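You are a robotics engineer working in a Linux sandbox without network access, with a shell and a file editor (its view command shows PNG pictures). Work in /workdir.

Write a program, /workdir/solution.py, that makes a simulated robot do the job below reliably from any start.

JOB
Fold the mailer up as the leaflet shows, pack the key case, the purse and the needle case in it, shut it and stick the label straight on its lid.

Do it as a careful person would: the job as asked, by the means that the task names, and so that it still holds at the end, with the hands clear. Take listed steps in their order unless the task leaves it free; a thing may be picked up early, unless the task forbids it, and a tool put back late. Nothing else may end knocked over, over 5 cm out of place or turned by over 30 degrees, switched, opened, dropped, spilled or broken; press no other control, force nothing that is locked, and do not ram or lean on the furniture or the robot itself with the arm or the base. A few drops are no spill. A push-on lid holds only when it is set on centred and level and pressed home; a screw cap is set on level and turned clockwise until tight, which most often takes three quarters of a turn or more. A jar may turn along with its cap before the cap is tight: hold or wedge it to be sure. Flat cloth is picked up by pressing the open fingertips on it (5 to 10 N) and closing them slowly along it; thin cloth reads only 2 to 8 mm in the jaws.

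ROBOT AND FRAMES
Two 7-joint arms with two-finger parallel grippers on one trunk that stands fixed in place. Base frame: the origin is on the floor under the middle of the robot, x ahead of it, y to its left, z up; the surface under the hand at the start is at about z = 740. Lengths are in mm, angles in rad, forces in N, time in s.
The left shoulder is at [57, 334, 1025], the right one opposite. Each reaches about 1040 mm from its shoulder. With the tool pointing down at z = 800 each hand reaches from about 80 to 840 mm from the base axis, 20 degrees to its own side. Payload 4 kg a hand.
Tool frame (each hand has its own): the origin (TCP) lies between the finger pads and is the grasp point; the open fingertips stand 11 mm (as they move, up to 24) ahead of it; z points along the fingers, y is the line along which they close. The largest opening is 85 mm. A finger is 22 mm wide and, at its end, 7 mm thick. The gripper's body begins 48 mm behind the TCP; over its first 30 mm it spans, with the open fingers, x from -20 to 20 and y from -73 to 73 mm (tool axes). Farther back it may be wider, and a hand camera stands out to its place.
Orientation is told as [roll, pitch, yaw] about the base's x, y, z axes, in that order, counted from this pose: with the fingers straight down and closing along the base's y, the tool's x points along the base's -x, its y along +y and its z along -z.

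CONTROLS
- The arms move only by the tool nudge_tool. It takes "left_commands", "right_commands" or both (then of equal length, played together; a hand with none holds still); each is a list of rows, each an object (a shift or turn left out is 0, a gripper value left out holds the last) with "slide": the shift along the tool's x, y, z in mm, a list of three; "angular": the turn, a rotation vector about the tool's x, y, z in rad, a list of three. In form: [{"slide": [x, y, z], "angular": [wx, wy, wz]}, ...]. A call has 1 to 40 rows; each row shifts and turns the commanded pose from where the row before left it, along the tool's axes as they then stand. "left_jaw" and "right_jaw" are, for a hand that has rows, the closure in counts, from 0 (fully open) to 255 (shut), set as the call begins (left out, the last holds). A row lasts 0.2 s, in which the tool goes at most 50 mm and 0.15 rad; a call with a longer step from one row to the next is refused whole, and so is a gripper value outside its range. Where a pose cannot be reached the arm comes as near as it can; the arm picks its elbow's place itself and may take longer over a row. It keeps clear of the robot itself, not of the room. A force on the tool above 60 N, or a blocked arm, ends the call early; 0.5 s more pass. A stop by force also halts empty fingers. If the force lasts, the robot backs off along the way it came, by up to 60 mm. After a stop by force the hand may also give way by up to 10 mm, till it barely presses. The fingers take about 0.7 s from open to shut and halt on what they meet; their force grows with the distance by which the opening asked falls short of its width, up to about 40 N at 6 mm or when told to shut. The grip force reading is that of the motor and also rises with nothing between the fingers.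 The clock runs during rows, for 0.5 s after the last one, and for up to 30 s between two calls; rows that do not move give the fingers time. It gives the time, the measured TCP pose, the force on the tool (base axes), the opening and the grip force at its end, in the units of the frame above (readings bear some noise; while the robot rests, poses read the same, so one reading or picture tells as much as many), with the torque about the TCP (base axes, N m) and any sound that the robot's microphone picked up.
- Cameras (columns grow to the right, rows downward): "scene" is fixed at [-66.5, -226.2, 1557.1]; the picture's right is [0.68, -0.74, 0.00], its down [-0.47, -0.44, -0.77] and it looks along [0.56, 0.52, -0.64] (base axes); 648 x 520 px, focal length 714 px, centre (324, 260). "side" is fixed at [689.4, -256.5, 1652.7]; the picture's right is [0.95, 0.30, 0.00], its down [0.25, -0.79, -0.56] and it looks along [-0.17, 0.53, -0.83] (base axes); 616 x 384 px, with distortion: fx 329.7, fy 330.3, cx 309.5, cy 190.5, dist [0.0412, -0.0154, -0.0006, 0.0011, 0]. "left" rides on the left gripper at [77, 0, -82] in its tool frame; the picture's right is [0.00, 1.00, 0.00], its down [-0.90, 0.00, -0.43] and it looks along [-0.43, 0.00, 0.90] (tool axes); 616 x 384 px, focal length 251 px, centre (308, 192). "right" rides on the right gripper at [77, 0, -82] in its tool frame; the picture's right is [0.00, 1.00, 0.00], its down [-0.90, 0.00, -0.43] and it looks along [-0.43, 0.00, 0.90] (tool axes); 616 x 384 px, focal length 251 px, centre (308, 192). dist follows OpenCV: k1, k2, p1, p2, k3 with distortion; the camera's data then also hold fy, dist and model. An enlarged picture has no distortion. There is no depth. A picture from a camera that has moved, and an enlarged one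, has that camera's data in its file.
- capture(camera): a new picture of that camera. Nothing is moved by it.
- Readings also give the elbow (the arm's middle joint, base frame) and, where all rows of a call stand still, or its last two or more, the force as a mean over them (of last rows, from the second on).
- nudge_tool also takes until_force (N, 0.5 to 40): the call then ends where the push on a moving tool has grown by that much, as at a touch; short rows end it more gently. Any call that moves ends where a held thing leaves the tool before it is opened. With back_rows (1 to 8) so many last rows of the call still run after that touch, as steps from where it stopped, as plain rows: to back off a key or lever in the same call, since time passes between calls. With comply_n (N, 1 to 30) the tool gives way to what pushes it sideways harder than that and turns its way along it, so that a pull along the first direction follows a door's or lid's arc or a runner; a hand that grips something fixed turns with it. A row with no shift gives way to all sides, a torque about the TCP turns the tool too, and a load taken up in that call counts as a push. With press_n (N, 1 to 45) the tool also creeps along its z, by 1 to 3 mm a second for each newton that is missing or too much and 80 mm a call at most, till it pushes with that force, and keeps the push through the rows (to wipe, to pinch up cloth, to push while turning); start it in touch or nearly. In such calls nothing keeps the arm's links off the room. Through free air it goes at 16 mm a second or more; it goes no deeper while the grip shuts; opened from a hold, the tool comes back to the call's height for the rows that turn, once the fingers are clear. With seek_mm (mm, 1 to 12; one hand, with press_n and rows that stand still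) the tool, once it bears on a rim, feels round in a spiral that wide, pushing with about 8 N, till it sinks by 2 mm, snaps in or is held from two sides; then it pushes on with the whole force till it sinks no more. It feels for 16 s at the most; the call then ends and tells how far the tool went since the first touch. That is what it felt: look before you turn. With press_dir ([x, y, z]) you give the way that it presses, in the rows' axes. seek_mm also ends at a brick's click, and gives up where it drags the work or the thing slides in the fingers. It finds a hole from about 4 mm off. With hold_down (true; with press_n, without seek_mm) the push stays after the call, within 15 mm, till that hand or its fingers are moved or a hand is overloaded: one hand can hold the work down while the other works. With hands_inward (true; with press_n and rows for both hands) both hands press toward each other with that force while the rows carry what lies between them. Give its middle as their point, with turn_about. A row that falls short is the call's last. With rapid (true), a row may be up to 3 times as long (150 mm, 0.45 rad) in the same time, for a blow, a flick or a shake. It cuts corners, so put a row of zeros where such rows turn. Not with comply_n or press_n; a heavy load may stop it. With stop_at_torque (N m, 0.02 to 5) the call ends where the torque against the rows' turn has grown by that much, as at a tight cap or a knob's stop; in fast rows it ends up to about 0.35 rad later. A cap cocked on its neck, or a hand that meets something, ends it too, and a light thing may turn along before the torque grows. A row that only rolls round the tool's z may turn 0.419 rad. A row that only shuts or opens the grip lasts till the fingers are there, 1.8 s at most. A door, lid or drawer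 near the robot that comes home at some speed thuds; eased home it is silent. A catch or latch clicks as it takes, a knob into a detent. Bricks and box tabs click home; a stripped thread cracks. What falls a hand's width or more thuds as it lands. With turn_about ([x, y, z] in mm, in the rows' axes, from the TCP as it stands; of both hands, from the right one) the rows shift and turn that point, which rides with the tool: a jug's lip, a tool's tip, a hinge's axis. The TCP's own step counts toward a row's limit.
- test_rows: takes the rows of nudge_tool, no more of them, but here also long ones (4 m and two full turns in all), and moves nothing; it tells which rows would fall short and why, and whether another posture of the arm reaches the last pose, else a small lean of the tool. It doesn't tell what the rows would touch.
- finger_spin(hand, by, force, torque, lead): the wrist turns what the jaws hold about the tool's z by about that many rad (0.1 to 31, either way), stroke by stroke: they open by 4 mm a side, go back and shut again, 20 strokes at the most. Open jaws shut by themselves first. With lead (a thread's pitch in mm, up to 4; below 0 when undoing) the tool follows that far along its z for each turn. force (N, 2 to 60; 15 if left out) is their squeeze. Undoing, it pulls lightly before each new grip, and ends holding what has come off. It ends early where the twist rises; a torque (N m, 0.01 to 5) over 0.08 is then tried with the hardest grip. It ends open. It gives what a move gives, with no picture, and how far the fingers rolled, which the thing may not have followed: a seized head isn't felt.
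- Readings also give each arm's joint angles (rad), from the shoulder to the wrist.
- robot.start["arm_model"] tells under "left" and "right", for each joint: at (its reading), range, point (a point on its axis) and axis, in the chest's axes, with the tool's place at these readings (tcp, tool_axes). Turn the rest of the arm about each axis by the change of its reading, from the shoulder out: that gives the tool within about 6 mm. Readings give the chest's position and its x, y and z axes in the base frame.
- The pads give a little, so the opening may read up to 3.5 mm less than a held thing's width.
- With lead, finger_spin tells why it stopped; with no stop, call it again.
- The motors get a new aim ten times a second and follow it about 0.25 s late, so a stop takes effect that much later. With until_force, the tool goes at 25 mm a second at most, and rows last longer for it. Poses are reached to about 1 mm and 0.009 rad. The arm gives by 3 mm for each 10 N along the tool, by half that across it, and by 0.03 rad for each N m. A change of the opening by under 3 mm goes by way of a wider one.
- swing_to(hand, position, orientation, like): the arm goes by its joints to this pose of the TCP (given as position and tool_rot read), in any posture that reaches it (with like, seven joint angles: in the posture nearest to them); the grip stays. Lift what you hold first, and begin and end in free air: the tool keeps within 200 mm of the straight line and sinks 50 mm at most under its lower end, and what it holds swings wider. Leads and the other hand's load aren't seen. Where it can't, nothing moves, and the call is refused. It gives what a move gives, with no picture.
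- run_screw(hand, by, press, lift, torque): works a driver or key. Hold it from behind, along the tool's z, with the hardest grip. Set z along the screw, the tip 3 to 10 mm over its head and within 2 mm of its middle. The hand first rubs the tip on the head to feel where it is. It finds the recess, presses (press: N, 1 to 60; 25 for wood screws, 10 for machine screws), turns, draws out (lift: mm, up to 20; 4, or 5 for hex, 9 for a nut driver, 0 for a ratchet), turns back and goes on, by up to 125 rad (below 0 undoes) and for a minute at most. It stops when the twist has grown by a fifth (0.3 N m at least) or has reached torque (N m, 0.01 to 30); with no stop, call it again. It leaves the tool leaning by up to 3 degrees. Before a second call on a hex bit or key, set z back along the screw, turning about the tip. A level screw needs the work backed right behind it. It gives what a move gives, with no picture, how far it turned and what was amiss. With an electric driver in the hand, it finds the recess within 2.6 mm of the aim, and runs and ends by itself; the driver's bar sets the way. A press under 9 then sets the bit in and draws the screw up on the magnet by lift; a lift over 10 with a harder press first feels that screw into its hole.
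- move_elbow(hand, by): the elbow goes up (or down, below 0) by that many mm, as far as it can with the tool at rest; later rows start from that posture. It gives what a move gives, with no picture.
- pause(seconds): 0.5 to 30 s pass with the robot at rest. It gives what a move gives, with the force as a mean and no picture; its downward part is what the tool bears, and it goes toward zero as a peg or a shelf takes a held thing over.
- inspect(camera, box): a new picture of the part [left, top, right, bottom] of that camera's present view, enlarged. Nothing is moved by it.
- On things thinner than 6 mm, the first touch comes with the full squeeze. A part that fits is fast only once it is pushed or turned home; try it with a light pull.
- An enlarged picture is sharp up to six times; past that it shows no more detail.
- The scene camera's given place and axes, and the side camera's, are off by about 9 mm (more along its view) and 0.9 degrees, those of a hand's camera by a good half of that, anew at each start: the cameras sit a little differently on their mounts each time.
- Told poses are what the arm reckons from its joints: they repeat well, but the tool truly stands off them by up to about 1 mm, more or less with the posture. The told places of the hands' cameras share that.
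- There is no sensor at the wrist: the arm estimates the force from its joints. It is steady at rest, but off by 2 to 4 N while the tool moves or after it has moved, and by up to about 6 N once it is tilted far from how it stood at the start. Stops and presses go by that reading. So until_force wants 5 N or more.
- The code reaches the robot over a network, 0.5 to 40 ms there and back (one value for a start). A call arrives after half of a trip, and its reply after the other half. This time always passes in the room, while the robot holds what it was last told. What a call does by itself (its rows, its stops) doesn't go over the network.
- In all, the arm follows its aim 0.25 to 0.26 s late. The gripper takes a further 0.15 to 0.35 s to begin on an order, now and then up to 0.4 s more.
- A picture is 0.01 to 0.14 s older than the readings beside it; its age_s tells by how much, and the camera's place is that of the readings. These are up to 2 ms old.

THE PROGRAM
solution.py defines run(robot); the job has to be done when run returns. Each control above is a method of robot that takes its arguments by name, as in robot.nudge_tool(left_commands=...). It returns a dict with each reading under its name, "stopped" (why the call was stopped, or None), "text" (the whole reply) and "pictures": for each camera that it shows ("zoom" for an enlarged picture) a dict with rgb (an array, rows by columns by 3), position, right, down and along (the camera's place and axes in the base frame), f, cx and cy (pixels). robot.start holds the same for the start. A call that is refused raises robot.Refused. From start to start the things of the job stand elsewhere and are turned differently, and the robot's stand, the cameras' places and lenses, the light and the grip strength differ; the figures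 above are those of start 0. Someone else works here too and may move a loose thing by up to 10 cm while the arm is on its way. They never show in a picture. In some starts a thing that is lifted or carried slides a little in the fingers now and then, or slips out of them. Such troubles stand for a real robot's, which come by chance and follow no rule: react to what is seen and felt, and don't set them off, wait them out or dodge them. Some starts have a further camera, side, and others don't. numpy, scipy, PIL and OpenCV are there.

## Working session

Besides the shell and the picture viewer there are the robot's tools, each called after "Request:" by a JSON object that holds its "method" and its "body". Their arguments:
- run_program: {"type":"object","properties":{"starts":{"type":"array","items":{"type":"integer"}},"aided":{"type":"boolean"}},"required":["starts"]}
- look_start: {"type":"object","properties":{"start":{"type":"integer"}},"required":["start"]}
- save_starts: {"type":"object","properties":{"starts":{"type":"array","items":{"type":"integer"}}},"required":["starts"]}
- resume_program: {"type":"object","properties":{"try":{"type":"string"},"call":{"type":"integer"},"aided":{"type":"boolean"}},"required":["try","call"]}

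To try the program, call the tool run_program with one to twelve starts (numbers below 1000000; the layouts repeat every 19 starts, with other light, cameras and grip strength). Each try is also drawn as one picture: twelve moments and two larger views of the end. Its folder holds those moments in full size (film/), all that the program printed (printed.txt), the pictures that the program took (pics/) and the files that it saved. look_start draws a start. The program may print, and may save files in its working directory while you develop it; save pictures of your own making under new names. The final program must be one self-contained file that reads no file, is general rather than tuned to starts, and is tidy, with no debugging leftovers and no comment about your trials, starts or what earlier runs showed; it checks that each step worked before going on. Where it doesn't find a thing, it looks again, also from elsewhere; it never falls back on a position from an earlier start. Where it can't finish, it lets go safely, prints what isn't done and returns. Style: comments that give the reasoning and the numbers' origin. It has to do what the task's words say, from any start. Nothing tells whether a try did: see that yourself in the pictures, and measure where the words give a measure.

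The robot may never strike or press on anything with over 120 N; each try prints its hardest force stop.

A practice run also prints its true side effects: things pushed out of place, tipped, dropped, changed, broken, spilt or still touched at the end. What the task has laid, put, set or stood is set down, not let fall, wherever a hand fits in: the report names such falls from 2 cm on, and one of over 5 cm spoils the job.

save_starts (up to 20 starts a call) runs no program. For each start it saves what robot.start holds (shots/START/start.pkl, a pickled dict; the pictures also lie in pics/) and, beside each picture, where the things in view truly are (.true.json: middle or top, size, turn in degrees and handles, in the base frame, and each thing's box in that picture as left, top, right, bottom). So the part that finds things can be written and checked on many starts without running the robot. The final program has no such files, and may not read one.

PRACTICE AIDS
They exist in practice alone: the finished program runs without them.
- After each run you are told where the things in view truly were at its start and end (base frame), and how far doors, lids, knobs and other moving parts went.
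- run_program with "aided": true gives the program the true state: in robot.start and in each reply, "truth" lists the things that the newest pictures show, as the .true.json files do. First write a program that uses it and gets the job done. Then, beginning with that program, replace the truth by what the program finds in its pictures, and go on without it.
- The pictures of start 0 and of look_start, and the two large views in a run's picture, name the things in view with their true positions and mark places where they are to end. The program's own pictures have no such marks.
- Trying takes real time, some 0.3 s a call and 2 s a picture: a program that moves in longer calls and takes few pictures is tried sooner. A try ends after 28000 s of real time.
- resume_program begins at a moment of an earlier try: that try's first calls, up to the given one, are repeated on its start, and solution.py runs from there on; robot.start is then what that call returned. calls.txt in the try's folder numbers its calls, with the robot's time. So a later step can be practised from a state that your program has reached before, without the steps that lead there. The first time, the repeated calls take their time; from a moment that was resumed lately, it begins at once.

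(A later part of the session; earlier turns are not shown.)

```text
truly, at the start (base frame, mm): mailer middle [487.0, 353.0, 741.0], turned -93.0 degrees; key case middle [362.0, 752.0, 748.0], turned -42.0 degrees; mailer inside top [491.0, 353.0, 743.0], turned -93.0 degrees; purse middle [603.0, 557.0, 749.0], turned 39.0 degrees; needle case middle [481.0, 749.0, 748.0], turned -126.0 degrees; label middle [641.0, 30.0, 815.0], turned -69.0 degrees; button tin middle [-20.0, 750.0, 1017.0], turned 0.0 degrees; lid middle [-20.0, 750.0, 1093.0], turned 0.0 degrees; mailer right inner wall middle [476.0, 146.0, 741.0], turned to 0.0 degrees (shut 90.0, open 0.0); mailer right wall top middle [478.0, 183.0, 741.0], turned to 0.0 degrees (shut 90.0, open 0.0); top frame middle [415.0, -155.0, 761.0], turned -90.0 degrees; pocket wall middle [534.0, -155.0, 805.0], turned -90.0 degrees; mailer right front ear middle [386.0, 236.0, 741.0], turned to -0.0 degrees (shut 90.0, open 0.0); frame rest middle [415.0, -155.0, 748.0], turned -90.0 degrees; leather gusset middle [593.0, -103.0, 805.0], turned -90.0 degrees; mailer right outer wall middle [480.0, 221.0, 741.0], turned to 0.0 degrees (shut 90.0, open 0.0)
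truly, at the end (base frame, mm): mailer middle [607.0, 247.0, 741.0], turned -92.0 degrees; key case middle [606.0, 244.0, 751.0], turned 179.0 degrees; purse middle [607.0, 244.0, 769.0], turned -2.0 degrees; needle case middle [611.0, 243.0, 786.0], turned 177.0 degrees; label middle [608.0, 223.0, 810.0], turned -93.0 degrees; mailer right wall top middle [603.0, 152.0, 810.0], turned to 93.0 degrees (shut 90.0, open 0.0); mailer right front ear middle [567.0, 153.0, 777.0], turned to 89.5 degrees (shut 90.0, open 0.0); mailer right outer wall middle [603.0, 148.0, 776.0], turned to 89.6 degrees (shut 90.0, open 0.0); mailer right lid wing middle [605.0, 159.0, 782.0], turned to 88.2 degrees (shut 90.0, open 0.0); mailer right inner wall middle [603.0, 155.0, 776.0], turned to 87.2 degrees (shut 90.0, open 0.0); mailer front wall middle [542.0, 249.0, 776.0], turned to 85.2 degrees (shut 90.0, open 0.0); label feeder middle [674.0, 43.0, 777.0], turned -68.0 degrees; mailer lid middle [607.0, 247.0, 808.0], turned to 91.3 degrees (shut 90.0, open 0.0); mailer tuck flap middle [548.0, 249.0, 775.0], turned to 88.2 degrees (shut 90.0, open 0.0); mailer left wall top middle [610.0, 342.0, 810.0], turned to 90.9 degrees (shut 90.0, open 0.0); leather gusset middle [593.0, -103.0, 805.0], turned -90.0 degrees
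truly, parts that move: mailer right inner wall turns from 90 (shut) to 0 (open) degrees: 0 at the start, -0.1 to 137.8 on the way, 87.2 at the end; mailer right wall top turns from 90 (shut) to 0 (open) degrees: 0 at the start, -0.6 to 94.3 on the way, 93 at the end; mailer right front ear turns from 90 (shut) to 0 (open) degrees: -0 at the start, -20.2 to 149.2 on the way, 89.5 at the end; mailer right outer wall turns from 90 (shut) to 0 (open) degrees: 0 at the start, -0.1 to 90.7 on the way, 89.6 at the end; mailer left inner wall turns from 90 (shut) to 0 (open) degrees: 0 at the start, 0 to 137.4 on the way, 89.4 at the end; mailer left front ear turns from 90 (shut) to 0 (open) degrees: -0 at the start, -20.2 to 149 on the way, 89.5 at the end; mailer left wall top turns from 90 (shut) to 0 (open) degrees: 0 at the start, -0.5 to 93.8 on the way, 90.9 at the end; mailer left outer wall turns from 90 (shut) to 0 (open) degrees: 0 at the start, -0.1 to 90.5 on the way, 89.6 at the end
The mailer is folded, packed, shut and labelled.

start 152: the program ran to its end; ended at 1041 s after 563 calls; force stops 0; side effects: none; picture: runs/102_start152/film.png
truly, at the start (base frame, mm): mailer middle [414.0, 255.0, 741.0], turned -94.0 degrees; key case middle [347.0, 651.0, 748.0], turned -139.0 degrees; mailer inside top [418.0, 254.0, 743.0], turned -94.0 degrees; purse middle [629.0, 473.0, 749.0], turned 101.0 degrees; needle case middle [630.0, 591.0, 748.0], turned -43.0 degrees; label middle [679.0, -31.0, 815.0], turned -53.0 degrees; mailer right inner wall middle [401.0, 47.0, 741.0], turned to 0.0 degrees (shut 90.0, open 0.0); mailer right wall top middle [403.0, 84.0, 741.0], turned to 0.0 degrees (shut 90.0, open 0.0); mailer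 left inner wall middle [427.0, 462.0, 741.0], turned to 0.0 degrees (shut 90.0, open 0.0); mailer right outer wall middle [405.0, 122.0, 741.0], turned to 0.0 degrees (shut 90.0, open 0.0); mailer right front ear middle [312.0, 138.0, 741.0], turned to -0.0 degrees (shut 90.0, open 0.0); mailer left wall top middle [424.0, 425.0, 741.0], turned to 0.0 degrees (shut 90.0, open 0.0); mailer right back ear middle [501.0, 126.0, 741.0], turned to 0.0 degrees (shut 90.0, open 0.0); mailer left back ear middle [516.0, 371.0, 741.0], turned to 0.0 degrees (shut 90.0, open 0.0); mailer left outer wall middle [422.0, 387.0, 741.0], turned to 0.0 degrees (shut 90.0, open 0.0); leaflet middle [792.0, 571.0, 873.0], turned -90.0 degrees
truly, at the end (base frame, mm): mailer middle [604.0, 236.0, 741.0], turned -92.0 degrees; key case middle [600.0, 237.0, 751.0], turned 178.0 degrees; mailer inside top [608.0, 236.0, 743.0], turned -92.0 degrees; purse middle [601.0, 235.0, 769.0], turned -1.0 degrees; needle case middle [608.0, 237.0, 786.0], turned -2.0 degrees; label middle [605.0, 213.0, 810.0], turned -93.0 degrees; mailer right wall top middle [601.0, 141.0, 810.0], turned to 93.1 degrees (shut 90.0, open 0.0); mailer right front ear middle [565.0, 142.0, 777.0], turned to 89.5 degrees (shut 90.0, open 0.0); mailer right outer wall middle [601.0, 137.0, 776.0], turned to 89.6 degrees (shut 90.0, open 0.0); mailer right lid wing middle [602.0, 148.0, 782.0], turned to 88.1 degrees (shut 90.0, open 0.0); mailer right inner wall middle [601.0, 144.0, 776.0], turned to 87.3 degrees (shut 90.0, open 0.0); mailer right back ear middle [634.0, 140.0, 774.0], turned to 89.6 degrees (shut 90.0, open 0.0); mailer left wall top middle [607.0, 331.0, 810.0], turned to 93.1 degrees (shut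 90.0, open 0.0); mailer front wall middle [540.0, 238.0, 776.0], turned to 85.6 degrees (shut 90.0, open 0.0); mailer lid middle [604.0, 236.0, 808.0], turned to 91.2 degrees (shut 90.0, open 0.0); mailer tuck flap middle [545.0, 238.0, 775.0], turned to 88.4 degrees (shut 90.0, open 0.0)
truly, parts that move: mailer right inner wall turns from 90 (shut) to 0 (open) degrees: 0 at the start, 0 to 138.6 on the way, 87.3 at the end; mailer right wall top turns from 90 (shut) to 0 (open) degrees: 0 at the start, -0.7 to 94.3 on the way, 93.1 at the end; mailer left inner wall turns from 90 (shut) to 0 (open) degrees: 0 at the start, 0 to 139 on the way, 87.2 at the end; mailer right outer wall turns from 90 (shut) to 0 (open) degrees: 0 at the start, -0.1 to 90.5 on the way, 89.6 at the end; mailer right front ear turns from 90 (shut) to 0 (open) degrees: -0 at the start, -18 to 146.3 on the way, 89.5 at the end; mailer left wall top turns from 90 (shut) to 0 (open) degrees: 0 at the start, -0.5 to 94 on the way, 93.1 at the end; mailer right back ear turns from 90 (shut) to 0 (open) degrees: 0 at the start, -22.9 to 151.7 on the way, 89.6 at the end; mailer left back ear turns from 90 (shut) to 0 (open) degrees: 0 at the start, -22.9 to 149.7 on the way, 89.6 at the end
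The mailer is folded, packed, shut and labelled.

start 153: the program ran to its end; ended at 1145 s after 621 calls; force stops 0; side effects: none; picture: runs/102_start153/film.png
truly, at the start (base frame, mm): mailer middle [412.0, 205.0, 741.0], turned -101.0 degrees; key case middle [422.0, 538.0, 748.0], turned 44.0 degrees; mailer inside top [416.0, 204.0, 743.0], turned -101.0 degrees; purse middle [554.0, 427.0, 749.0], turned -57.0 degrees; needle case middle [652.0, 480.0, 748.0], turned 51.0 degrees; label middle [719.0, -3.0, 815.0], turned -98.0 degrees; mailer right wall top middle [380.0, 37.0, 741.0], turned to 0.0 degrees (shut 90.0, open 0.0); mailer right outer wall middle [387.0, 75.0, 741.0], turned to 0.0 degrees (shut 90.0, open 0.0); mailer right inner wall middle [372.0, 1.0, 741.0], turned to 0.0 degrees (shut 90.0, open 0.0); mailer right front ear middle [296.0, 103.0, 741.0], turned to -0.0 degrees (shut 90.0, open 0.0); mailer right back ear middle [482.0, 67.0, 741.0], turned to 0.0 degrees (shut 90.0, open 0.0); mailer front wall middle [318.0, 223.0, 741.0], turned to 0.0 degrees (shut 90.0, open 0.0); mailer back wall middle [507.0, 187.0, 741.0], turned to -0.0 degrees (shut 90.0, open 0.0); mailer right lid wing middle [578.0, 58.0, 741.0], turned to 0.0 degrees (shut 90.0, open 0.0); mailer lid middle [599.0, 169.0, 741.0], turned to -0.0 degrees (shut 90.0, open 0.0); mailer left inner wall middle [452.0, 409.0, 741.0], turned to 0.0 degrees (shut 90.0, open 0.0)
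truly, at the end (base frame, mm): mailer middle [603.0, 236.0, 741.0], turned -93.0 degrees; key case middle [601.0, 239.0, 751.0], turned -3.0 degrees; mailer inside top [607.0, 236.0, 743.0], turned -93.0 degrees; purse middle [601.0, 237.0, 769.0], turned -3.0 degrees; needle case middle [608.0, 238.0, 786.0], turned -5.0 degrees; label middle [605.0, 216.0, 810.0], turned -93.0 degrees; mailer right wall top middle [598.0, 141.0, 810.0], turned to 92.8 degrees (shut 90.0, open 0.0); mailer right front ear middle [561.0, 143.0, 777.0], turned to 89.5 degrees (shut 90.0, open 0.0); mailer right outer wall middle [598.0, 138.0, 776.0], turned to 89.6 degrees (shut 90.0, open 0.0); mailer right lid wing middle [600.0, 149.0, 782.0], turned to 88.1 degrees (shut 90.0, open 0.0); mailer right inner wall middle [598.0, 145.0, 776.0], turned to 87.6 degrees (shut 90.0, open 0.0); mailer right back ear middle [632.0, 140.0, 774.0], turned to 89.6 degrees (shut 90.0, open 0.0); mailer left wall top middle [608.0, 332.0, 810.0], turned to 92.0 degrees (shut 90.0, open 0.0); mailer lid middle [604.0, 236.0, 808.0], turned to 91.8 degrees (shut 90.0, open 0.0); mailer front wall middle [539.0, 240.0, 776.0], turned to 85.3 degrees (shut 90.0, open 0.0); mailer tuck flap middle [545.0, 240.0, 775.0], turned to 87.7 degrees (shut 90.0, open 0.0)
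truly, parts that move: mailer right wall top turns from 90 (shut) to 0 (open) degrees: 0 at the start, -0.5 to 94 on the way, 92.8 at the end; mailer right outer wall turns from 90 (shut) to 0 (open) degrees: 0 at the start, -0.1 to 90.9 on the way, 89.6 at the end; mailer right inner wall turns from 90 (shut) to 0 (open) degrees: 0 at the start, 0 to 134.9 on the way, 87.6 at the end; mailer right front ear turns from 90 (shut) to 0 (open) degrees: -0 at the start, -19.7 to 146.3 on the way, 89.5 at the end; mailer right back ear turns from 90 (shut) to 0 (open) degrees: 0 at the start, -22.7 to 152.8 on the way, 89.6 at the end; mailer front wall turns from 90 (shut) to 0 (open) degrees: 0 at the start, 0 to 143.6 on the way, 85.3 at the end; mailer back wall turns from 90 (shut) to 0 (open) degrees: -0 at the start, -0.1 to 146 on the way, 90.4 at the end; mailer right lid wing turns from 90 (shut) to 0 (open) degrees: 0 at the start, -1.5 to 95.7 on the way, 88.1 at the end
The mailer is folded, packed, shut and labelled.

start 154: the program ran to its end; ended at 89 s after 58 calls; force stops 1, the hardest at 60 N; side effects: none; picture: runs/102_start154/film.png
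truly, at the start (base frame, mm): mailer middle [451.0, 257.0, 741.0], turned -97.0 degrees; key case middle [398.0, 598.0, 748.0], turned -158.0 degrees; mailer inside top [454.0, 257.0, 743.0], turned -97.0 degrees; purse middle [427.0, 734.0, 749.0], turned -160.0 degrees; needle case middle [673.0, 538.0, 748.0], turned -25.0 degrees; label middle [777.0, 87.0, 815.0], turned -72.0 degrees; mailer right inner wall middle [426.0, 50.0, 741.0], turned to 0.0 degrees (shut 90.0, open 0.0); mailer right wall top middle [430.0, 87.0, 741.0], turned to 0.0 degrees (shut 90.0, open 0.0); mailer right outer wall middle [435.0, 125.0, 741.0], turned to 0.0 degrees (shut 90.0, open 0.0); mailer right front ear middle [342.0, 147.0, 741.0], turned to -0.0 degrees (shut 90.0, open 0.0); mailer left inner wall middle [475.0, 464.0, 741.0], turned to 0.0 degrees (shut 90.0, open 0.0); mailer left front ear middle [371.0, 390.0, 741.0], turned to -0.0 degrees (shut 90.0, open 0.0); mailer left wall top middle [471.0, 427.0, 741.0], turned to 0.0 degrees (shut 90.0, open 0.0); mailer left outer wall middle [466.0, 389.0, 741.0], turned to 0.0 degrees (shut 90.0, open 0.0); mailer right back ear middle [530.0, 124.0, 741.0], turned to 0.0 degrees (shut 90.0, open 0.0); top frame middle [415.0, -205.0, 761.0], turned -90.0 degrees
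truly, at the end (base frame, mm): mailer middle [453.0, 281.0, 741.0], turned -90.0 degrees; key case middle [398.0, 598.0, 748.0], turned -158.0 degrees; mailer inside top [457.0, 281.0, 743.0], turned -90.0 degrees; purse middle [427.0, 734.0, 749.0], turned -160.0 degrees; needle case middle [673.0, 538.0, 748.0], turned -25.0 degrees; label middle [777.0, 87.0, 815.0], turned -72.0 degrees; mailer front wall middle [357.0, 282.0, 742.0], turned to 0.1 degrees (shut 90.0, open 0.0); mailer back wall middle [549.0, 281.0, 741.0], turned to -0.0 degrees (shut 90.0, open 0.0); mailer right outer wall middle [453.0, 148.0, 742.0], turned to 0.1 degrees (shut 90.0, open 0.0); mailer right back ear middle [547.0, 159.0, 742.0], turned to 0.0 degrees (shut 90.0, open 0.0); mailer left front ear middle [358.0, 404.0, 742.0], turned to 0.0 degrees (shut 90.0, open 0.0); mailer right wall top middle [452.0, 110.0, 742.0], turned to 0.3 degrees (shut 90.0, open 0.0); mailer right front ear middle [358.0, 159.0, 742.0], turned to 0.0 degrees (shut 90.0, open 0.0); mailer lid middle [643.0, 281.0, 742.0], turned to 0.0 degrees (shut 90.0, open 0.0); mailer right inner wall middle [452.0, 73.0, 742.0], turned to 0.0 degrees (shut 90.0, open 0.0); mailer left outer wall middle [453.0, 414.0, 742.0], turned to 0.0 degrees (shut 90.0, open 0.0)
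truly, parts that move: mailer right inner wall turns from 90 (shut) to 0 (open) degrees: 0 at the start, 0 to 0 on the way, 0 at the end; mailer right wall top turns from 90 (shut) to 0 (open) degrees: 0 at the start, 0 to 0.3 on the way, 0.3 at the end; mailer right outer wall turns from 90 (shut) to 0 (open) degrees: 0 at the start, 0 to 0.1 on the way, 0.1 at the end; mailer right front ear turns from 90 (shut) to 0 (open) degrees: -0 at the start, -0 to -0 on the way, 0 at the end; mailer left inner wall turns from 90 (shut) to 0 (open) degrees: 0 at the start, 0 to 0 on the way, 0 at the end; mailer left front ear turns from 90 (shut) to 0 (open) degrees: -0 at the start, -0 to -0 on the way, 0 at the end; mailer left wall top turns from 90 (shut) to 0 (open) degrees: 0 at the start, 0 to 0 on the way, 0 at the end; mailer left outer wall turns from 90 (shut) to 0 (open) degrees: 0 at the start, 0 to 0 on the way, 0 at the end
Stopped: a move was stopped (stopped in row 13 (left hand): the force on the tool passed its limit at 60 N (the readings are from after the stop); the commanded pose is now the measured one). Not done: fold the front wall; fold the back wall; fold the ears; fold and lock the side walls; pack the three things; turn the wings in; shut the lid; stick the label on.

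start 155: the program ran to its end; ended at 1021 s after 586 calls; force stops 0; side effects: none; picture: runs/102_start155/film.png
truly, at the start (base frame, mm): mailer middle [409.0, 266.0, 741.0], turned -97.0 degrees; key case middle [376.0, 573.0, 748.0], turned 154.0 degrees; mailer inside top [412.0, 265.0, 743.0], turned -97.0 degrees; purse middle [564.0, 605.0, 749.0], turned 5.0 degrees; needle case middle [296.0, 469.0, 748.0], turned 178.0 degrees; label middle [575.0, 5.0, 815.0], turned -78.0 degrees; mailer left inner wall middle [434.0, 472.0, 741.0], turned to 0.0 degrees (shut 90.0, open 0.0); mailer left wall top middle [429.0, 435.0, 741.0], turned to 0.0 degrees (shut 90.0, open 0.0); mailer right inner wall middle [383.0, 59.0, 741.0], turned to 0.0 degrees (shut 90.0, open 0.0); leaflet middle [746.0, 627.0, 873.0], turned -96.0 degrees; mailer right wall top middle [388.0, 96.0, 741.0], turned to 0.0 degrees (shut 90.0, open 0.0); mailer left outer wall middle [425.0, 398.0, 741.0], turned to 0.0 degrees (shut 90.0, open 0.0); mailer left back ear middle [517.0, 376.0, 741.0], turned to 0.0 degrees (shut 90.0, open 0.0); mailer right outer wall middle [392.0, 134.0, 741.0], turned to 0.0 degrees (shut 90.0, open 0.0); leather gusset middle [493.0, -153.0, 805.0], turned -90.0 degrees; mailer right front ear middle [300.0, 156.0, 741.0], turned to -0.0 degrees (shut 90.0, open 0.0)
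truly, at the end (base frame, mm): mailer middle [602.0, 235.0, 741.0], turned -100.0 degrees; key case middle [597.0, 236.0, 751.0], turned 171.0 degrees; mailer inside top [606.0, 235.0, 743.0], turned -100.0 degrees; purse middle [598.0, 234.0, 769.0], turned -11.0 degrees; needle case middle [601.0, 235.0, 786.0], turned -9.0 degrees; label middle [602.0, 214.0, 810.0], turned -100.0 degrees; mailer right wall top middle [585.0, 142.0, 810.0], turned to 92.6 degrees (shut 90.0, open 0.0); mailer right front ear middle [549.0, 148.0, 777.0], turned to 89.5 degrees (shut 90.0, open 0.0); mailer right outer wall middle [584.0, 138.0, 776.0], turned to 89.6 degrees (shut 90.0, open 0.0); mailer right lid wing middle [588.0, 149.0, 782.0], turned to 88.1 degrees (shut 90.0, open 0.0); mailer right inner wall middle [586.0, 145.0, 776.0], turned to 87.8 degrees (shut 90.0, open 0.0); label feeder middle [609.0, 11.0, 777.0], turned -77.0 degrees; mailer right back ear middle [618.0, 136.0, 774.0], turned to 89.6 degrees (shut 90.0, open 0.0); mailer lid middle [603.0, 235.0, 808.0], turned to 91.6 degrees (shut 90.0, open 0.0); mailer front wall middle [539.0, 247.0, 776.0], turned to 85.5 degrees (shut 90.0, open 0.0); mailer tuck flap middle [544.0, 246.0, 775.0], turned to 87.9 degrees (shut 90.0, open 0.0)
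truly, parts that move: mailer left inner wall turns from 90 (shut) to 0 (open) degrees: 0 at the start, 0 to 107.3 on the way, 85.5 at the end; mailer left wall top turns from 90 (shut) to 0 (open) degrees: 0 at the start, -0.5 to 97.3 on the way, 94.4 at the end; mailer right inner wall turns from 90 (shut) to 0 (open) degrees: 0 at the start, 0 to 138.8 on the way, 87.8 at the end; mailer right wall top turns from 90 (shut) to 0 (open) degrees: 0 at the start, -0.5 to 94.4 on the way, 92.6 at the end; mailer left outer wall turns from 90 (shut) to 0 (open) degrees: 0 at the start, 0 to 90.4 on the way, 89.6 at the end; mailer left back ear turns from 90 (shut) to 0 (open) degrees: 0 at the start, -24.4 to 144.1 on the way, 89.6 at the end; mailer right outer wall turns from 90 (shut) to 0 (open) degrees: 0 at the start, -0.1 to 90.5 on the way, 89.6 at the end; mailer right front ear turns from 90 (shut) to 0 (open) degrees: -0 at the start, -18.5 to 147.8 on the way, 89.5 at the end
The mailer is folded, packed, shut and labelled.

start 156: the program ran to its end; ended at 1055 s after 584 calls; force stops 0; side effects: none; picture: runs/102_start156/film.png
truly, at the start (base frame, mm): mailer middle [593.0, 240.0, 741.0], turned -105.0 degrees; key case middle [422.0, 522.0, 748.0], turned 95.0 degrees; mailer inside top [597.0, 239.0, 743.0], turned -105.0 degrees; purse middle [479.0, 633.0, 749.0], turned 39.0 degrees; needle case middle [509.0, 483.0, 748.0], turned -123.0 degrees; label middle [727.0, -20.0, 815.0], turned -127.0 degrees; mailer right front ear middle [471.0, 145.0, 741.0], turned to -0.0 degrees (shut 90.0, open 0.0); mailer right inner wall middle [540.0, 39.0, 741.0], turned to 0.0 degrees (shut 90.0, open 0.0); mailer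 right wall top middle [550.0, 75.0, 741.0], turned to 0.0 degrees (shut 90.0, open 0.0); mailer right outer wall middle [560.0, 111.0, 741.0], turned to 0.0 degrees (shut 90.0, open 0.0); top frame middle [465.0, -255.0, 761.0], turned -90.0 degrees; mailer left front ear middle [533.0, 382.0, 741.0], turned to -0.0 degrees (shut 90.0, open 0.0); mailer front wall middle [501.0, 264.0, 741.0], turned to 0.0 degrees (shut 90.0, open 0.0); frame rest middle [465.0, -255.0, 748.0], turned -90.0 degrees; mailer left inner wall middle [646.0, 441.0, 741.0], turned to 0.0 degrees (shut 90.0, open 0.0); pocket wall middle [584.0, -255.0, 805.0], turned -90.0 degrees
truly, at the end (base frame, mm): mailer middle [603.0, 236.0, 741.0], turned -92.0 degrees; key case middle [596.0, 235.0, 751.0], turned 178.0 degrees; mailer inside top [607.0, 236.0, 743.0], turned -92.0 degrees; needle case middle [607.0, 234.0, 786.0], turned 175.0 degrees; label middle [603.0, 215.0, 810.0], turned -92.0 degrees; mailer right wall top middle [599.0, 141.0, 810.0], turned to 93.2 degrees (shut 90.0, open 0.0); mailer right front ear middle [562.0, 143.0, 777.0], turned to 89.5 degrees (shut 90.0, open 0.0); mailer right outer wall middle [599.0, 138.0, 776.0], turned to 89.6 degrees (shut 90.0, open 0.0); mailer right lid wing middle [600.0, 149.0, 782.0], turned to 88.1 degrees (shut 90.0, open 0.0); mailer right inner wall middle [599.0, 144.0, 776.0], turned to 87.2 degrees (shut 90.0, open 0.0); mailer right back ear middle [632.0, 140.0, 774.0], turned to 89.6 degrees (shut 90.0, open 0.0); mailer left wall top middle [607.0, 331.0, 810.0], turned to 90.9 degrees (shut 90.0, open 0.0); mailer front wall middle [539.0, 239.0, 776.0], turned to 85.5 degrees (shut 90.0, open 0.0); mailer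 lid middle [603.0, 236.0, 808.0], turned to 91.3 degrees (shut 90.0, open 0.0); mailer tuck flap middle [544.0, 239.0, 775.0], turned to 88.3 degrees (shut 90.0, open 0.0); mailer left front ear middle [570.0, 333.0, 777.0], turned to 89.5 degrees (shut 90.0, open 0.0)
truly, parts that move: mailer right front ear turns from 90 (shut) to 0 (open) degrees: -0 at the start, -17.9 to 148.2 on the way, 89.5 at the end; mailer right inner wall turns from 90 (shut) to 0 (open) degrees: 0 at the start, 0 to 138.7 on the way, 87.2 at the end; mailer right wall top turns from 90 (shut) to 0 (open) degrees: 0 at the start, -0.7 to 94.1 on the way, 93.2 at the end; mailer right outer wall turns from 90 (shut) to 0 (open) degrees: 0 at the start, -0.1 to 90.5 on the way, 89.6 at the end; mailer left front ear turns from 90 (shut) to 0 (open) degrees: -0 at the start, -17.9 to 149.9 on the way, 89.5 at the end; mailer front wall turns from 90 (shut) to 0 (open) degrees: 0 at the start, 0 to 142.9 on the way, 85.5 at the end; mailer left inner wall turns from 90 (shut) to 0 (open) degrees: 0 at the start, 0 to 138.9 on the way, 89.5 at the end; mailer right back ear turns from 90 (shut) to 0 (open) degrees: 0 at the start, -23.8 to 150.2 on the way, 89.6 at the end
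The mailer is folded, packed, shut and labelled.

start 157: the program ran to its end; ended at 136 s after 89 calls; force stops 2, the hardest at 60 N; side effects: none; picture: runs/102_start157/film.png
truly, at the start (base frame, mm): mailer middle [472.0, 286.0, 741.0], turned -111.0 degrees; key case middle [408.0, 636.0, 748.0], turned -71.0 degrees; mailer inside top [476.0, 285.0, 743.0], turned -111.0 degrees; purse middle [308.0, 635.0, 749.0], turned -114.0 degrees; needle case middle [553.0, 682.0, 748.0], turned 176.0 degrees; label middle [587.0, 20.0, 815.0], turned -124.0 degrees; mailer right inner wall middle [398.0, 92.0, 742.0], turned to 0.0 degrees (shut 90.0, open 0.0); mailer right wall top middle [412.0, 126.0, 742.0], turned to 0.0 degrees (shut 90.0, open 0.0); mailer left inner wall middle [546.0, 481.0, 742.0], turned to 0.0 degrees (shut 90.0, open 0.0); mailer right outer wall middle [425.0, 162.0, 742.0], turned to 0.0 degrees (shut 90.0, open 0.0); mailer left front ear middle [427.0, 434.0, 742.0], turned to 0.0 degrees (shut 90.0, open 0.0); mailer left wall top middle [533.0, 446.0, 742.0], turned to 0.0 degrees (shut 90.0, open 0.0); leather gusset middle [543.0, -153.0, 805.0], turned -90.0 degrees; mailer left outer wall middle [519.0, 411.0, 742.0], turned to 0.0 degrees (shut 90.0, open 0.0); pocket wall middle [484.0, -205.0, 805.0], turned -90.0 degrees; mailer right front ear middle [340.0, 205.0, 741.0], turned to -0.0 degrees (shut 90.0, open 0.0)
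truly, at the end (base frame, mm): mailer middle [452.0, 351.0, 741.0], turned -99.0 degrees; key case middle [409.0, 696.0, 748.0], turned 91.0 degrees; mailer inside top [456.0, 351.0, 743.0], turned -99.0 degrees; purse middle [308.0, 635.0, 749.0], turned -114.0 degrees; needle case middle [553.0, 682.0, 748.0], turned 176.0 degrees; label middle [587.0, 20.0, 815.0], turned -124.0 degrees; mailer back wall middle [547.0, 337.0, 742.0], turned to 0.0 degrees (shut 90.0, open 0.0); mailer front wall middle [357.0, 365.0, 742.0], turned to 0.1 degrees (shut 90.0, open 0.0); mailer right outer wall middle [432.0, 220.0, 742.0], turned to 0.0 degrees (shut 90.0, open 0.0); mailer right back ear middle [528.0, 216.0, 742.0], turned to 0.4 degrees (shut 90.0, open 0.0); mailer left front ear middle [377.0, 486.0, 742.0], turned to 0.2 degrees (shut 90.0, open 0.0); mailer right wall top middle [427.0, 182.0, 742.0], turned to -0.0 degrees (shut 90.0, open 0.0); mailer right front ear middle [340.0, 244.0, 742.0], turned to 0.1 degrees (shut 90.0, open 0.0); mailer lid middle [640.0, 323.0, 742.0], turned to -0.0 degrees (shut 90.0, open 0.0); mailer right inner wall middle [421.0, 145.0, 742.0], turned to -0.0 degrees (shut 90.0, open 0.0); mailer left outer wall middle [472.0, 483.0, 742.0], turned to 0.1 degrees (shut 90.0, open 0.0)
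truly, parts that move: mailer right inner wall turns from 90 (shut) to 0 (open) degrees: 0 at the start, 0 to 0 on the way, -0 at the end; mailer right wall top turns from 90 (shut) to 0 (open) degrees: 0 at the start, 0 to 0 on the way, -0 at the end; mailer left inner wall turns from 90 (shut) to 0 (open) degrees: 0 at the start, 0 to 0 on the way, 0 at the end; mailer right outer wall turns from 90 (shut) to 0 (open) degrees: 0 at the start, 0 to 0.3 on the way, 0 at the end; mailer left front ear turns from 90 (shut) to 0 (open) degrees: 0 at the start, 0 to 0.2 on the way, 0.2 at the end; mailer left wall top turns from 90 (shut) to 0 (open) degrees: 0 at the start, 0 to 0 on the way, 0 at the end; mailer left outer wall turns from 90 (shut) to 0 (open) degrees: 0 at the start, 0 to 0.2 on the way, 0.1 at the end; mailer right front ear turns from 90 (shut) to 0 (open) degrees: -0 at the start, -0 to 0.1 on the way, 0.1 at the end
Stopped: a move was stopped (stopped in row 7 (left hand): the force on the tool passed its limit at 60 N (the readings are from after the stop); the commanded pose is now the measured one). Not done: fold the front wall; fold the back wall; fold the ears; fold and lock the side walls; pack the three things; turn the wings in; shut the lid; stick the label on.

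start 158: the program ran to its end; ended at 466 s after 241 calls; force stops 0; side effects: none; picture: runs/102_start158/film.png
truly, at the start (base frame, mm): mailer middle [473.0, 230.0, 741.0], turned -85.0 degrees; key case middle [637.0, 472.0, 748.0], turned -154.0 degrees; mailer inside top [477.0, 230.0, 743.0], turned -85.0 degrees; purse middle [513.0, 636.0, 749.0], turned 64.0 degrees; needle case middle [501.0, 528.0, 748.0], turned -105.0 degrees; label middle [733.0, -69.0, 815.0], turned -87.0 degrees; mailer left inner wall middle [455.0, 437.0, 741.0], turned to 0.0 degrees (shut 90.0, open 0.0); mailer right front ear middle [390.0, 99.0, 741.0], turned to -0.0 degrees (shut 90.0, open 0.0); mailer right inner wall middle [492.0, 23.0, 741.0], turned to 0.0 degrees (shut 90.0, open 0.0); mailer right wall top middle [488.0, 60.0, 741.0], turned to 0.0 degrees (shut 90.0, open 0.0); mailer left wall top middle [458.0, 400.0, 741.0], turned to 0.0 degrees (shut 90.0, open 0.0); mailer right outer wall middle [485.0, 97.0, 741.0], turned to 0.0 degrees (shut 90.0, open 0.0); mailer left outer wall middle [462.0, 362.0, 741.0], turned to 0.0 degrees (shut 90.0, open 0.0); mailer left back ear middle [557.0, 360.0, 741.0], turned to 0.0 degrees (shut 90.0, open 0.0); mailer front wall middle [378.0, 221.0, 741.0], turned to 0.0 degrees (shut 90.0, open 0.0); mailer left front ear middle [368.0, 344.0, 741.0], turned to -0.0 degrees (shut 90.0, open 0.0)
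truly, at the end (base frame, mm): mailer middle [473.0, 307.0, 741.0], turned -90.0 degrees; key case middle [652.0, 513.0, 748.0], turned -90.0 degrees; mailer inside top [477.0, 307.0, 743.0], turned -90.0 degrees; purse middle [513.0, 636.0, 749.0], turned 64.0 degrees; needle case middle [412.0, 619.0, 748.0], turned -90.0 degrees; label middle [733.0, -69.0, 815.0], turned -87.0 degrees; mailer tuck flap middle [545.0, 308.0, 959.0], turned to 5.4 degrees (shut 90.0, open 0.0); mailer left lid wing middle [530.0, 412.0, 868.0], turned to 49.5 degrees (shut 90.0, open 0.0); mailer lid middle [550.0, 308.0, 868.0], turned to 15.7 degrees (shut 90.0, open 0.0); mailer right lid wing middle [551.0, 195.0, 869.0], turned to 0.3 degrees (shut 90.0, open 0.0); mailer left front ear middle [432.0, 402.0, 779.0], turned to 89.5 degrees (shut 90.0, open 0.0); mailer left back ear middle [515.0, 402.0, 781.0], turned to 91.9 degrees (shut 90.0, open 0.0); mailer front wall middle [405.0, 307.0, 775.0], turned to 79.2 degrees (shut 90.0, open 0.0); mailer back wall middle [543.0, 308.0, 775.0], turned to 75.6 degrees (shut 90.0, open 0.0); mailer right inner wall middle [475.0, 99.0, 742.0], turned to 0.3 degrees (shut 90.0, open 0.0); mailer right wall top middle [474.0, 137.0, 742.0], turned to -0.3 degrees (shut 90.0, open 0.0)
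truly, parts that move: mailer left inner wall turns from 90 (shut) to 0 (open) degrees: 0 at the start, 0 to 0.7 on the way, 0.7 at the end; mailer right front ear turns from 90 (shut) to 0 (open) degrees: -0 at the start, -20.6 to 0.3 on the way, -7.8 at the end; mailer right inner wall turns from 90 (shut) to 0 (open) degrees: 0 at the start, 0 to 0.5 on the way, 0.3 at the end; mailer right wall top turns from 90 (shut) to 0 (open) degrees: 0 at the start, -0.5 to 0 on the way, -0.3 at the end; mailer left wall top turns from 90 (shut) to 0 (open) degrees: 0 at the start, -0.1 to 1.2 on the way, 0.9 at the end; mailer right outer wall turns from 90 (shut) to 0 (open) degrees: 0 at the start, 0 to 0.7 on the way, 0 at the end; mailer left outer wall turns from 90 (shut) to 0 (open) degrees: 0 at the start, 0 to 0.7 on the way, 0.4 at the end; mailer left back ear turns from 90 (shut) to 0 (open) degrees: 0 at the start, -22.7 to 155.6 on the way, 91.9 at the end
Stopped: the right back ear would not stay in. Not done: fold the ears; fold and lock the side walls; pack the three things; turn the wings in; shut the lid; stick the label on.

start 161: the program ran to its end; ended at 1073 s after 571 calls; force stops 0; side effects: none; picture: runs/102_start161/film.png
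truly, at the start (base frame, mm): mailer middle [527.0, 213.0, 741.0], turned -120.0 degrees; key case middle [479.0, 590.0, 748.0], turned 115.0 degrees; mailer inside top [530.0, 211.0, 743.0], turned -120.0 degrees; purse middle [714.0, 549.0, 749.0], turned -86.0 degrees; needle case middle [615.0, 547.0, 748.0], turned -40.0 degrees; label middle [695.0, -71.0, 815.0], turned -91.0 degrees; mailer left front ear middle [507.0, 366.0, 741.0], turned to -0.0 degrees (shut 90.0, open 0.0); mailer right inner wall middle [422.0, 33.0, 741.0], turned to 0.0 degrees (shut 90.0, open 0.0); mailer right wall top middle [441.0, 65.0, 741.0], turned to 0.0 degrees (shut 90.0, open 0.0); mailer right outer wall middle [460.0, 98.0, 741.0], turned to 0.0 degrees (shut 90.0, open 0.0); mailer left inner wall middle [632.0, 392.0, 741.0], turned to 0.0 degrees (shut 90.0, open 0.0); mailer left wall top middle [613.0, 360.0, 741.0], turned to 0.0 degrees (shut 90.0, open 0.0); mailer right front ear middle [383.0, 155.0, 741.0], turned to -0.0 degrees (shut 90.0, open 0.0); mailer left outer wall middle [594.0, 328.0, 741.0], turned to 0.0 degrees (shut 90.0, open 0.0); mailer front wall middle [444.0, 261.0, 741.0], turned to 0.0 degrees (shut 90.0, open 0.0); mailer right back ear middle [547.0, 59.0, 741.0], turned to 0.0 degrees (shut 90.0, open 0.0)
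truly, at the end (base frame, mm): mailer middle [602.0, 237.0, 741.0], turned -93.0 degrees; key case middle [599.0, 238.0, 751.0], turned -3.0 degrees; purse middle [601.0, 238.0, 769.0], turned 179.0 degrees; needle case middle [608.0, 236.0, 786.0], turned -2.0 degrees; label middle [601.0, 216.0, 810.0], turned -93.0 degrees; mailer right wall top middle [598.0, 141.0, 810.0], turned to 92.9 degrees (shut 90.0, open 0.0); mailer right front ear middle [561.0, 143.0, 777.0], turned to 89.5 degrees (shut 90.0, open 0.0); mailer right outer wall middle [597.0, 138.0, 776.0], turned to 89.6 degrees (shut 90.0, open 0.0); mailer right lid wing middle [599.0, 149.0, 782.0], turned to 88.1 degrees (shut 90.0, open 0.0); mailer right inner wall middle [598.0, 145.0, 776.0], turned to 87.4 degrees (shut 90.0, open 0.0); mailer right back ear middle [631.0, 140.0, 774.0], turned to 89.6 degrees (shut 90.0, open 0.0); mailer left wall top middle [606.0, 332.0, 810.0], turned to 90.9 degrees (shut 90.0, open 0.0); mailer front wall middle [538.0, 239.0, 776.0], turned to 85.5 degrees (shut 90.0, open 0.0); mailer lid middle [602.0, 236.0, 808.0], turned to 91.2 degrees (shut 90.0, open 0.0); mailer tuck flap middle [543.0, 239.0, 775.0], turned to 88.3 degrees (shut 90.0, open 0.0); mailer left front ear middle [570.0, 333.0, 777.0], turned to 89.5 degrees (shut 90.0, open 0.0)
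truly, parts that move: mailer left front ear turns from 90 (shut) to 0 (open) degrees: -0 at the start, -19.6 to 147.3 on the way, 89.5 at the end; mailer right inner wall turns from 90 (shut) to 0 (open) degrees: 0 at the start, 0 to 137 on the way, 87.4 at the end; mailer right wall top turns from 90 (shut) to 0 (open) degrees: 0 at the start, -0.5 to 94.3 on the way, 92.9 at the end; mailer right outer wall turns from 90 (shut) to 0 (open) degrees: 0 at the start, -0.1 to 90.5 on the way, 89.6 at the end; mailer left inner wall turns from 90 (shut) to 0 (open) degrees: 0 at the start, 0 to 138.4 on the way, 89.4 at the end; mailer left wall top turns from 90 (shut) to 0 (open) degrees: 0 at the start, -0.4 to 93.9 on the way, 90.9 at the end; mailer right front ear turns from 90 (shut) to 0 (open) degrees: -0 at the start, -19.6 to 146.5 on the way, 89.5 at the end; mailer left outer wall turns from 90 (shut) to 0 (open) degrees: 0 at the start, -0.1 to 90.4 on the way, 89.6 at the end
The mailer is folded, packed, shut and labelled.
```

```bash
cd /workdir; ls runs | tail -15; sed -n 280,470p src/f_job.py
```

```text
101_start137
101_start141
101_start142
102_start148
102_start149
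102_start150
102_start151
102_start152
102_start153
102_start154
102_start155
102_start156
102_start157
102_start158
102_start161
        arms, spot = self.arms, self.room.spot_for(name, self.items, swept)
        for _ in attempts(f'the {name} could not be moved out of the way'):
            lean = self.pick(name, (LEAN, 0, -LEAN))
            if lean is None:
                raise Failed(f'the {name} is out of reach')
            there = astride(spot.centre, 90, lean)
            # The hand turns while upright: leaning, it would circle round the forearm's line and flip the wrist.
            upright = [raised(astride(pose, pose[5], 0), 50) for pose in (arms.aim['left'], there)]
            arms.go({'left': upright + [raised(there, 40)]}, speed=150)
            if self.still_holding():
                break
            self.search(name)
        arms.go({'left': [raised(there, 10)]}, speed=80)
        self.set_down(raised(there, -4))
        arms.go({'left': [raised(there, 60), raised(astride(there, 90, 0), 130)]})
        arms.unflip('left')
        self.items[name] = spot

    def pack(self, name, level):
        """Lays an item in the middle of the box, on what is there so high; the open hand fits in nowhere else."""
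        hold = leaning(0, LEAN)
        high = 120 if self.mailer.angles['left wing'] < 20 else 180   # over the wall, or over a wing that is bent in
        for _ in attempts(f'the {name} could not be packed', 5):
            if self.pick(name, (LEAN,)) is None:
                self.move_item(name, swept_field((self.mailer, LEFT_WALL)))
                continue
            # It stays low till it is beside the box, so that it doesn't fall far if it slips.
            self.go('left', [raised(self.where('left'), 20), (-230, -20, 60, *hold), (-170, -10, high, *hold)])
            if self.still_holding():
                self.lower_into_box(name, level, hold)
            self.go('left', [(0, -10, 130, *hold)], OPEN, wait=2)
            views = self.views('left')
            self.go('left', [(-190, -10, 140, *hold)])
            if self.lies_in_box(name, level, views):
                return
            self.search(name)

    def lower_into_box(self, name, level, hold):
        m, over = self.mailer, vec(0, -6, 120, *hold)
        self.go('left', [at_least(over, self.where('left')[2]), over], speed=150)
        # It is the item, not the hand, that has to come down in the middle, should it have slid or the box moved.
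        views = self.views('left')
        held = find_item(name, views, grid_round(m.centre, 90, FINE), over[2] - 2)
        slid = np.clip(m.local(held.centre)[1] - over[1], -15, 15) if held else 0
        fit_shifted(m, views, {'place': 2, 'back': 2})
        if self.still_holding():
            # The leaning hand keeps to the back as it sinks, to clear the 70 mm high front wall.
            at_rim = (0, 2 - slid, 72, *hold)
            self.go('left', [over, at_rim, (0, 6 - slid, level + 22, *hold)], speed=120)
            self.set_down(m.out((0, 6 - slid, 2, *hold)))
            self.go('left', [at_rim, over], speed=150)

    def lies_in_box(self, name, level, views):
        """Whether a third of the item shows, with its middle inside the walls."""
        m = self.mailer
        fit_shifted(m, views, {'place': 2, 'back': 2})
        grid = grid_round(m.centre, 90, FINE)
        colour = item_map(name, views, grid, level)
        if colour.sum() * FINE ** 2 < 0.3 * np.prod(ITEMS[name][:2]):
            return False
        middle = np.average(grid.reshape(-1, 2), axis=0, weights=colour.ravel())
        return (np.abs(m.local(vec(*middle, 0))[:2]) < (75, 50)).all()

    def look_into_box(self):
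        """Finds the open box from above, and how far each wing is bent."""
        self.park('left', 90)
        self.go('left', [(0, -20, 190, *leaning(0, 20))], OPEN)
        self.look('left', back=3, lid=2)
        views = self.views('left')
        for side in HANDS:
            fit_crease(self.mailer, views, side + ' wing', -10, 90, {'place': 0.5, 'back': 1, 'lid': 1})
        self.go('left', [(-190, -10, 140, *leaning(0, LEAN))])

    def pack_all(self):
        """The three make a stack of 51 mm, which the 66 mm deep box takes."""
        self.look_into_box()
        level = CARD + 2
        for name, (_, _, height) in ITEMS.items():
            self.pack(name, level)
            level += height

    # -------------------------------------------------------------------------------- the walls

    def prise(self, hand, name, edge, inward, radius, hold, height=38):
        """Lifts a flat panel by friction: the pads' side presses on its cut edge and rises round its crease.

        No finger gets under 3 mm board on a table. At a friction of 0.6, 13 N against the edge lift with 8,
        and a crease resists with 2. Lifted by 38 mm, the panel stays up far enough for a fingertip.
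        """
        m, arms = self.mailer, self.arms
        edge, inward = vec(*edge, 0), vec(*inward, 0)

        def at(z, bite):
            arc = radius - np.sqrt(radius ** 2 - z ** 2)
            return touching(edge + (arc + bite) * inward + vec(0, 0, z - 1), inward, hold, pads_only=True)
        for attempt in attempts(f'the {name} panel would not lift', 4):
            # Half a mm clear of the table the tips would ride up on the board, and the hand may be 2 mm off its aim.
            low = -2 - attempt
            self.go(hand, [raised(at(0, -7), 15), raised(at(0, -7), 4), at(low, -7)], speed=60, wait=2, loaded=True)
            idle = arms.force(hand)
            bite = 7.0 + attempt   # the arm gives about 1 mm to the newton sideways
            self.go(hand, [at(low, bite)], speed=30, wait=2, loaded=True)
            for rise in (np.arange(low + 1, 13), np.arange(14, height + 1, 2)):   # slowly at first, or the edge slips
                push = (idle - arms.force(hand)) @ m.way(inward)
                bite += np.clip((13 - push) * 0.6, -1, 4)
                self.go(hand, [at(z, bite) for z in rise], speed=30, loaded=True)
            self.go(hand, [at(height, -5), raised(at(0, -12), height + 15)], speed=60)
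            if self.measure(hand, name, 0, 40, place=1.5) > 6:
                return

    def front_wall(self):
        """The left hand prises the wall up beside its thumb notch and pushes it over; the right pins the bottom."""
        hold, u, ears = (0, 0, 90), -25, ('left front ear', 'right front ear')

        def push(fold):
            """Till the wall is upright the fingers follow its edge, which would jam sliding up them; then its face."""
            if fold > 90:
                return touching(*on_panel({'front': fold}, 'front', u, -END_CREASE - 57), hold)
            edge, _ = on_panel({'front': fold}, 'front', u, FRONT_EDGE + 0.2)
            return touching(vec(u, edge[1] + 3, max(2, edge[2] - 20 + fold / 12)), (0, 1, 0), hold)
        self.go('left', [(u - 60, -120, 200, *hold)], 0)
        self.hold('right', (0, 28, 7, 40, 0, 90))
        self.go('left', [(u, -130, 130, *hold)])
        self.look('left', place=4)
        for attempt in attempts('the front wall would not stay up'):
            if self.mailer.angles['front'] < 45:
                self.prise('left', 'front', (u, FRONT_EDGE), (0, 1), 69, hold)
            top = 146 + 4 * attempt   # leaves 0.65 * (146 - 12) = 87
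            self.go('left', [shifted(push(10), 0, -14, 0)])
            self.go('left', [push(fold) for fold in (*range(10, top - 3, 6), top)], speed=50, loaded=True)
            self.arms.wait(8)
            self.go('left', [push(fold) for fold in (120, 100, 85, 70, 60)], speed=100)
            self.go('left', [raised(self.where('left'), 100)])
            self.mailer.angles.update(dict.fromkeys(ears, -13))   # so far over, the ears meet the strips and bend back
            if self.measure('left', 'front', 0, 110, **dict.fromkeys(ears, 6)) > 78:
                break
            self.go('left', [(u, -150, 100, *hold)])
        self.let_go()

    def pinch_flap(self, slope):
        """The left hand hooks the flap upright from that slope and pinches it; gives whether it has it."""
        (_, v, z), _ = on_panel(self.mailer.angles, 'flap', 0, FLAP_CREASE)

        def hooked(slope, lead):
            """The rear finger of the open hand behind the flap, 14 mm below its edge and so far ahead of it."""
            edge = v + FLAP_LENGTH * cosd(slope) + CARD / 2 * sind(slope)
            return vec(0, edge - lead - OPEN / 2, z + max(6, FLAP_LENGTH * sind(slope) - 14) - 11, 0, 0, 180)
        slope = min(slope, 62)   # from there on it stands between the fingers as it is
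        behind = hooked(slope, -8)
        self.go('left', [raised(behind, 30), behind, hooked(slope, 4)], speed=50, loaded=True)
        self.go('left', [hooked(step, 4) for step in np.arange(slope, 66, 5)], speed=25, loaded=True)
        self.go('left', [(0, v, z + PINCHED, 0, 0, 180)], 0, speed=45, wait=4, loaded=True)
        return self.arms.width('left') > IN_FINGERS

    def catch_flap(self):
        """While the right hand pins the lid, the left one prises the flap up and takes it."""
        hold = (0, -5, 90)   # leaning, to reach so far

        def prise():
            self.prise('left', 'flap', (0, FLAP_EDGE), (0, -1), FLAP_LENGTH, hold)
        self.go('right', [(130, 60, 135, 25, -28, 90)])
        self.go('left', [(-40, -60, 130, 0, 0, 90), (-30, 200, 110, 0, 0, 90), (0, 290, 100, *hold)], 0)
        self.hold('right', (0, LID_CREASE + 24.8, 7, 25, -28, 90), over=30)
        self.look('left', place=4)
        self.go('left', [(0, 325, 30, *hold)])
        prise()
        for _ in attempts('the flap was not caught'):
            self.go('left', [(0, 290, 70, 0, 0, 90), (0, 275, 70, 0, 0, 180)], OPEN)
            self.arms.set_elbow('left')
            if self.pinch_flap(12):
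                break
            self.go('left', [(0, 275, 90, 0, 0, 180), (0, 290, 90, *hold)])
            if self.measure('left', 'flap', 0, 70, place=2) < 10:
                self.go('left', [(0, 325, 30, *hold)], 0)
                prise()
        self.let_go()

    def pull_lid(self):
        """Pulls the back wall up by the flap, with the lid taut: a push on the lid would bend its crease instead."""
        def pull(fold):
            taut = FLAP_CREASE - END_CREASE + 0.8
            return vec(0, END_CREASE + taut * cosd(fold), PINCHED + taut * sind(fold), 0, -max(0, fold - 90) / 2, 180)
        # At 116 degrees the lid is about to meet the holding hand; that leaves the wall at about 55.
        folds = [fold for fold in (*range(0, 101, 10), 108, 116) if fold >= self.mailer.angles['back']]
        self.go('left', [*map(pull, folds)], speed=80, loaded=True)
        self.arms.wait(6)
        self.go('left', [pull(fold) for fold in (108, 100, 90, 80, 72)], speed=120, loaded=True)
        self.go('left', [pull(72)], OPEN, wait=3)
        self.go('left', [raised(pull(72), 40)])

    def retake_flap(self):
```

```bash
cd /workdir; for s in 154 157 148; do echo == $s; ls runs/102_start$s; cat runs/102_start$s/printed.txt | head -30; done; tail -22 runs/102_start154/calls.txt | cut -c1-400
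```

```text
== 154
calls.txt
film
film.png
pics
printed.txt
solution.py
Stopped: a move was stopped (stopped in row 13 (left hand): the force on the tool passed its limit at 60 N (the readings are from after the stop); the commanded pose is now the measured one). Not done: fold the front wall; fold the back wall; fold the ears; fold and lock the side walls; pack the three things; turn the wings in; shut the lid; stick the label on.
== 157
calls.txt
film
film.png
pics
printed.txt
solution.py
Stopped: a move was stopped (stopped in row 7 (left hand): the force on the tool passed its limit at 60 N (the readings are from after the stop); the commanded pose is now the measured one). Not done: fold the front wall; fold the back wall; fold the ears; fold and lock the side walls; pack the three things; turn the wings in; shut the lid; stick the label on.
== 148
calls.txt
film
film.png
pics
printed.txt
solution.py
The mailer is folded, packed, shut and labelled.
37 51.8 s move_elbow
38 53.5 s move_elbow
39 54.7 s nudge_tool
40 56.8 s move_elbow
41 57.8 s pause
42 57.8 s capture
43 59.8 s move_elbow
44 60.8 s pause
45 60.8 s capture
46 62.5 s nudge_tool
47 64.2 s nudge_tool
48 66.2 s nudge_tool
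49 69.4 s nudge_tool
50 70.7 s nudge_tool
51 72.6 s nudge_tool
52 73.6 s pause
53 73.7 s capture
54 78.2 s nudge_tool
55 80.8 s nudge_tool
56 84.2 s nudge_tool
57 85.9 s nudge_tool
58 89.4 s nudge_tool
```

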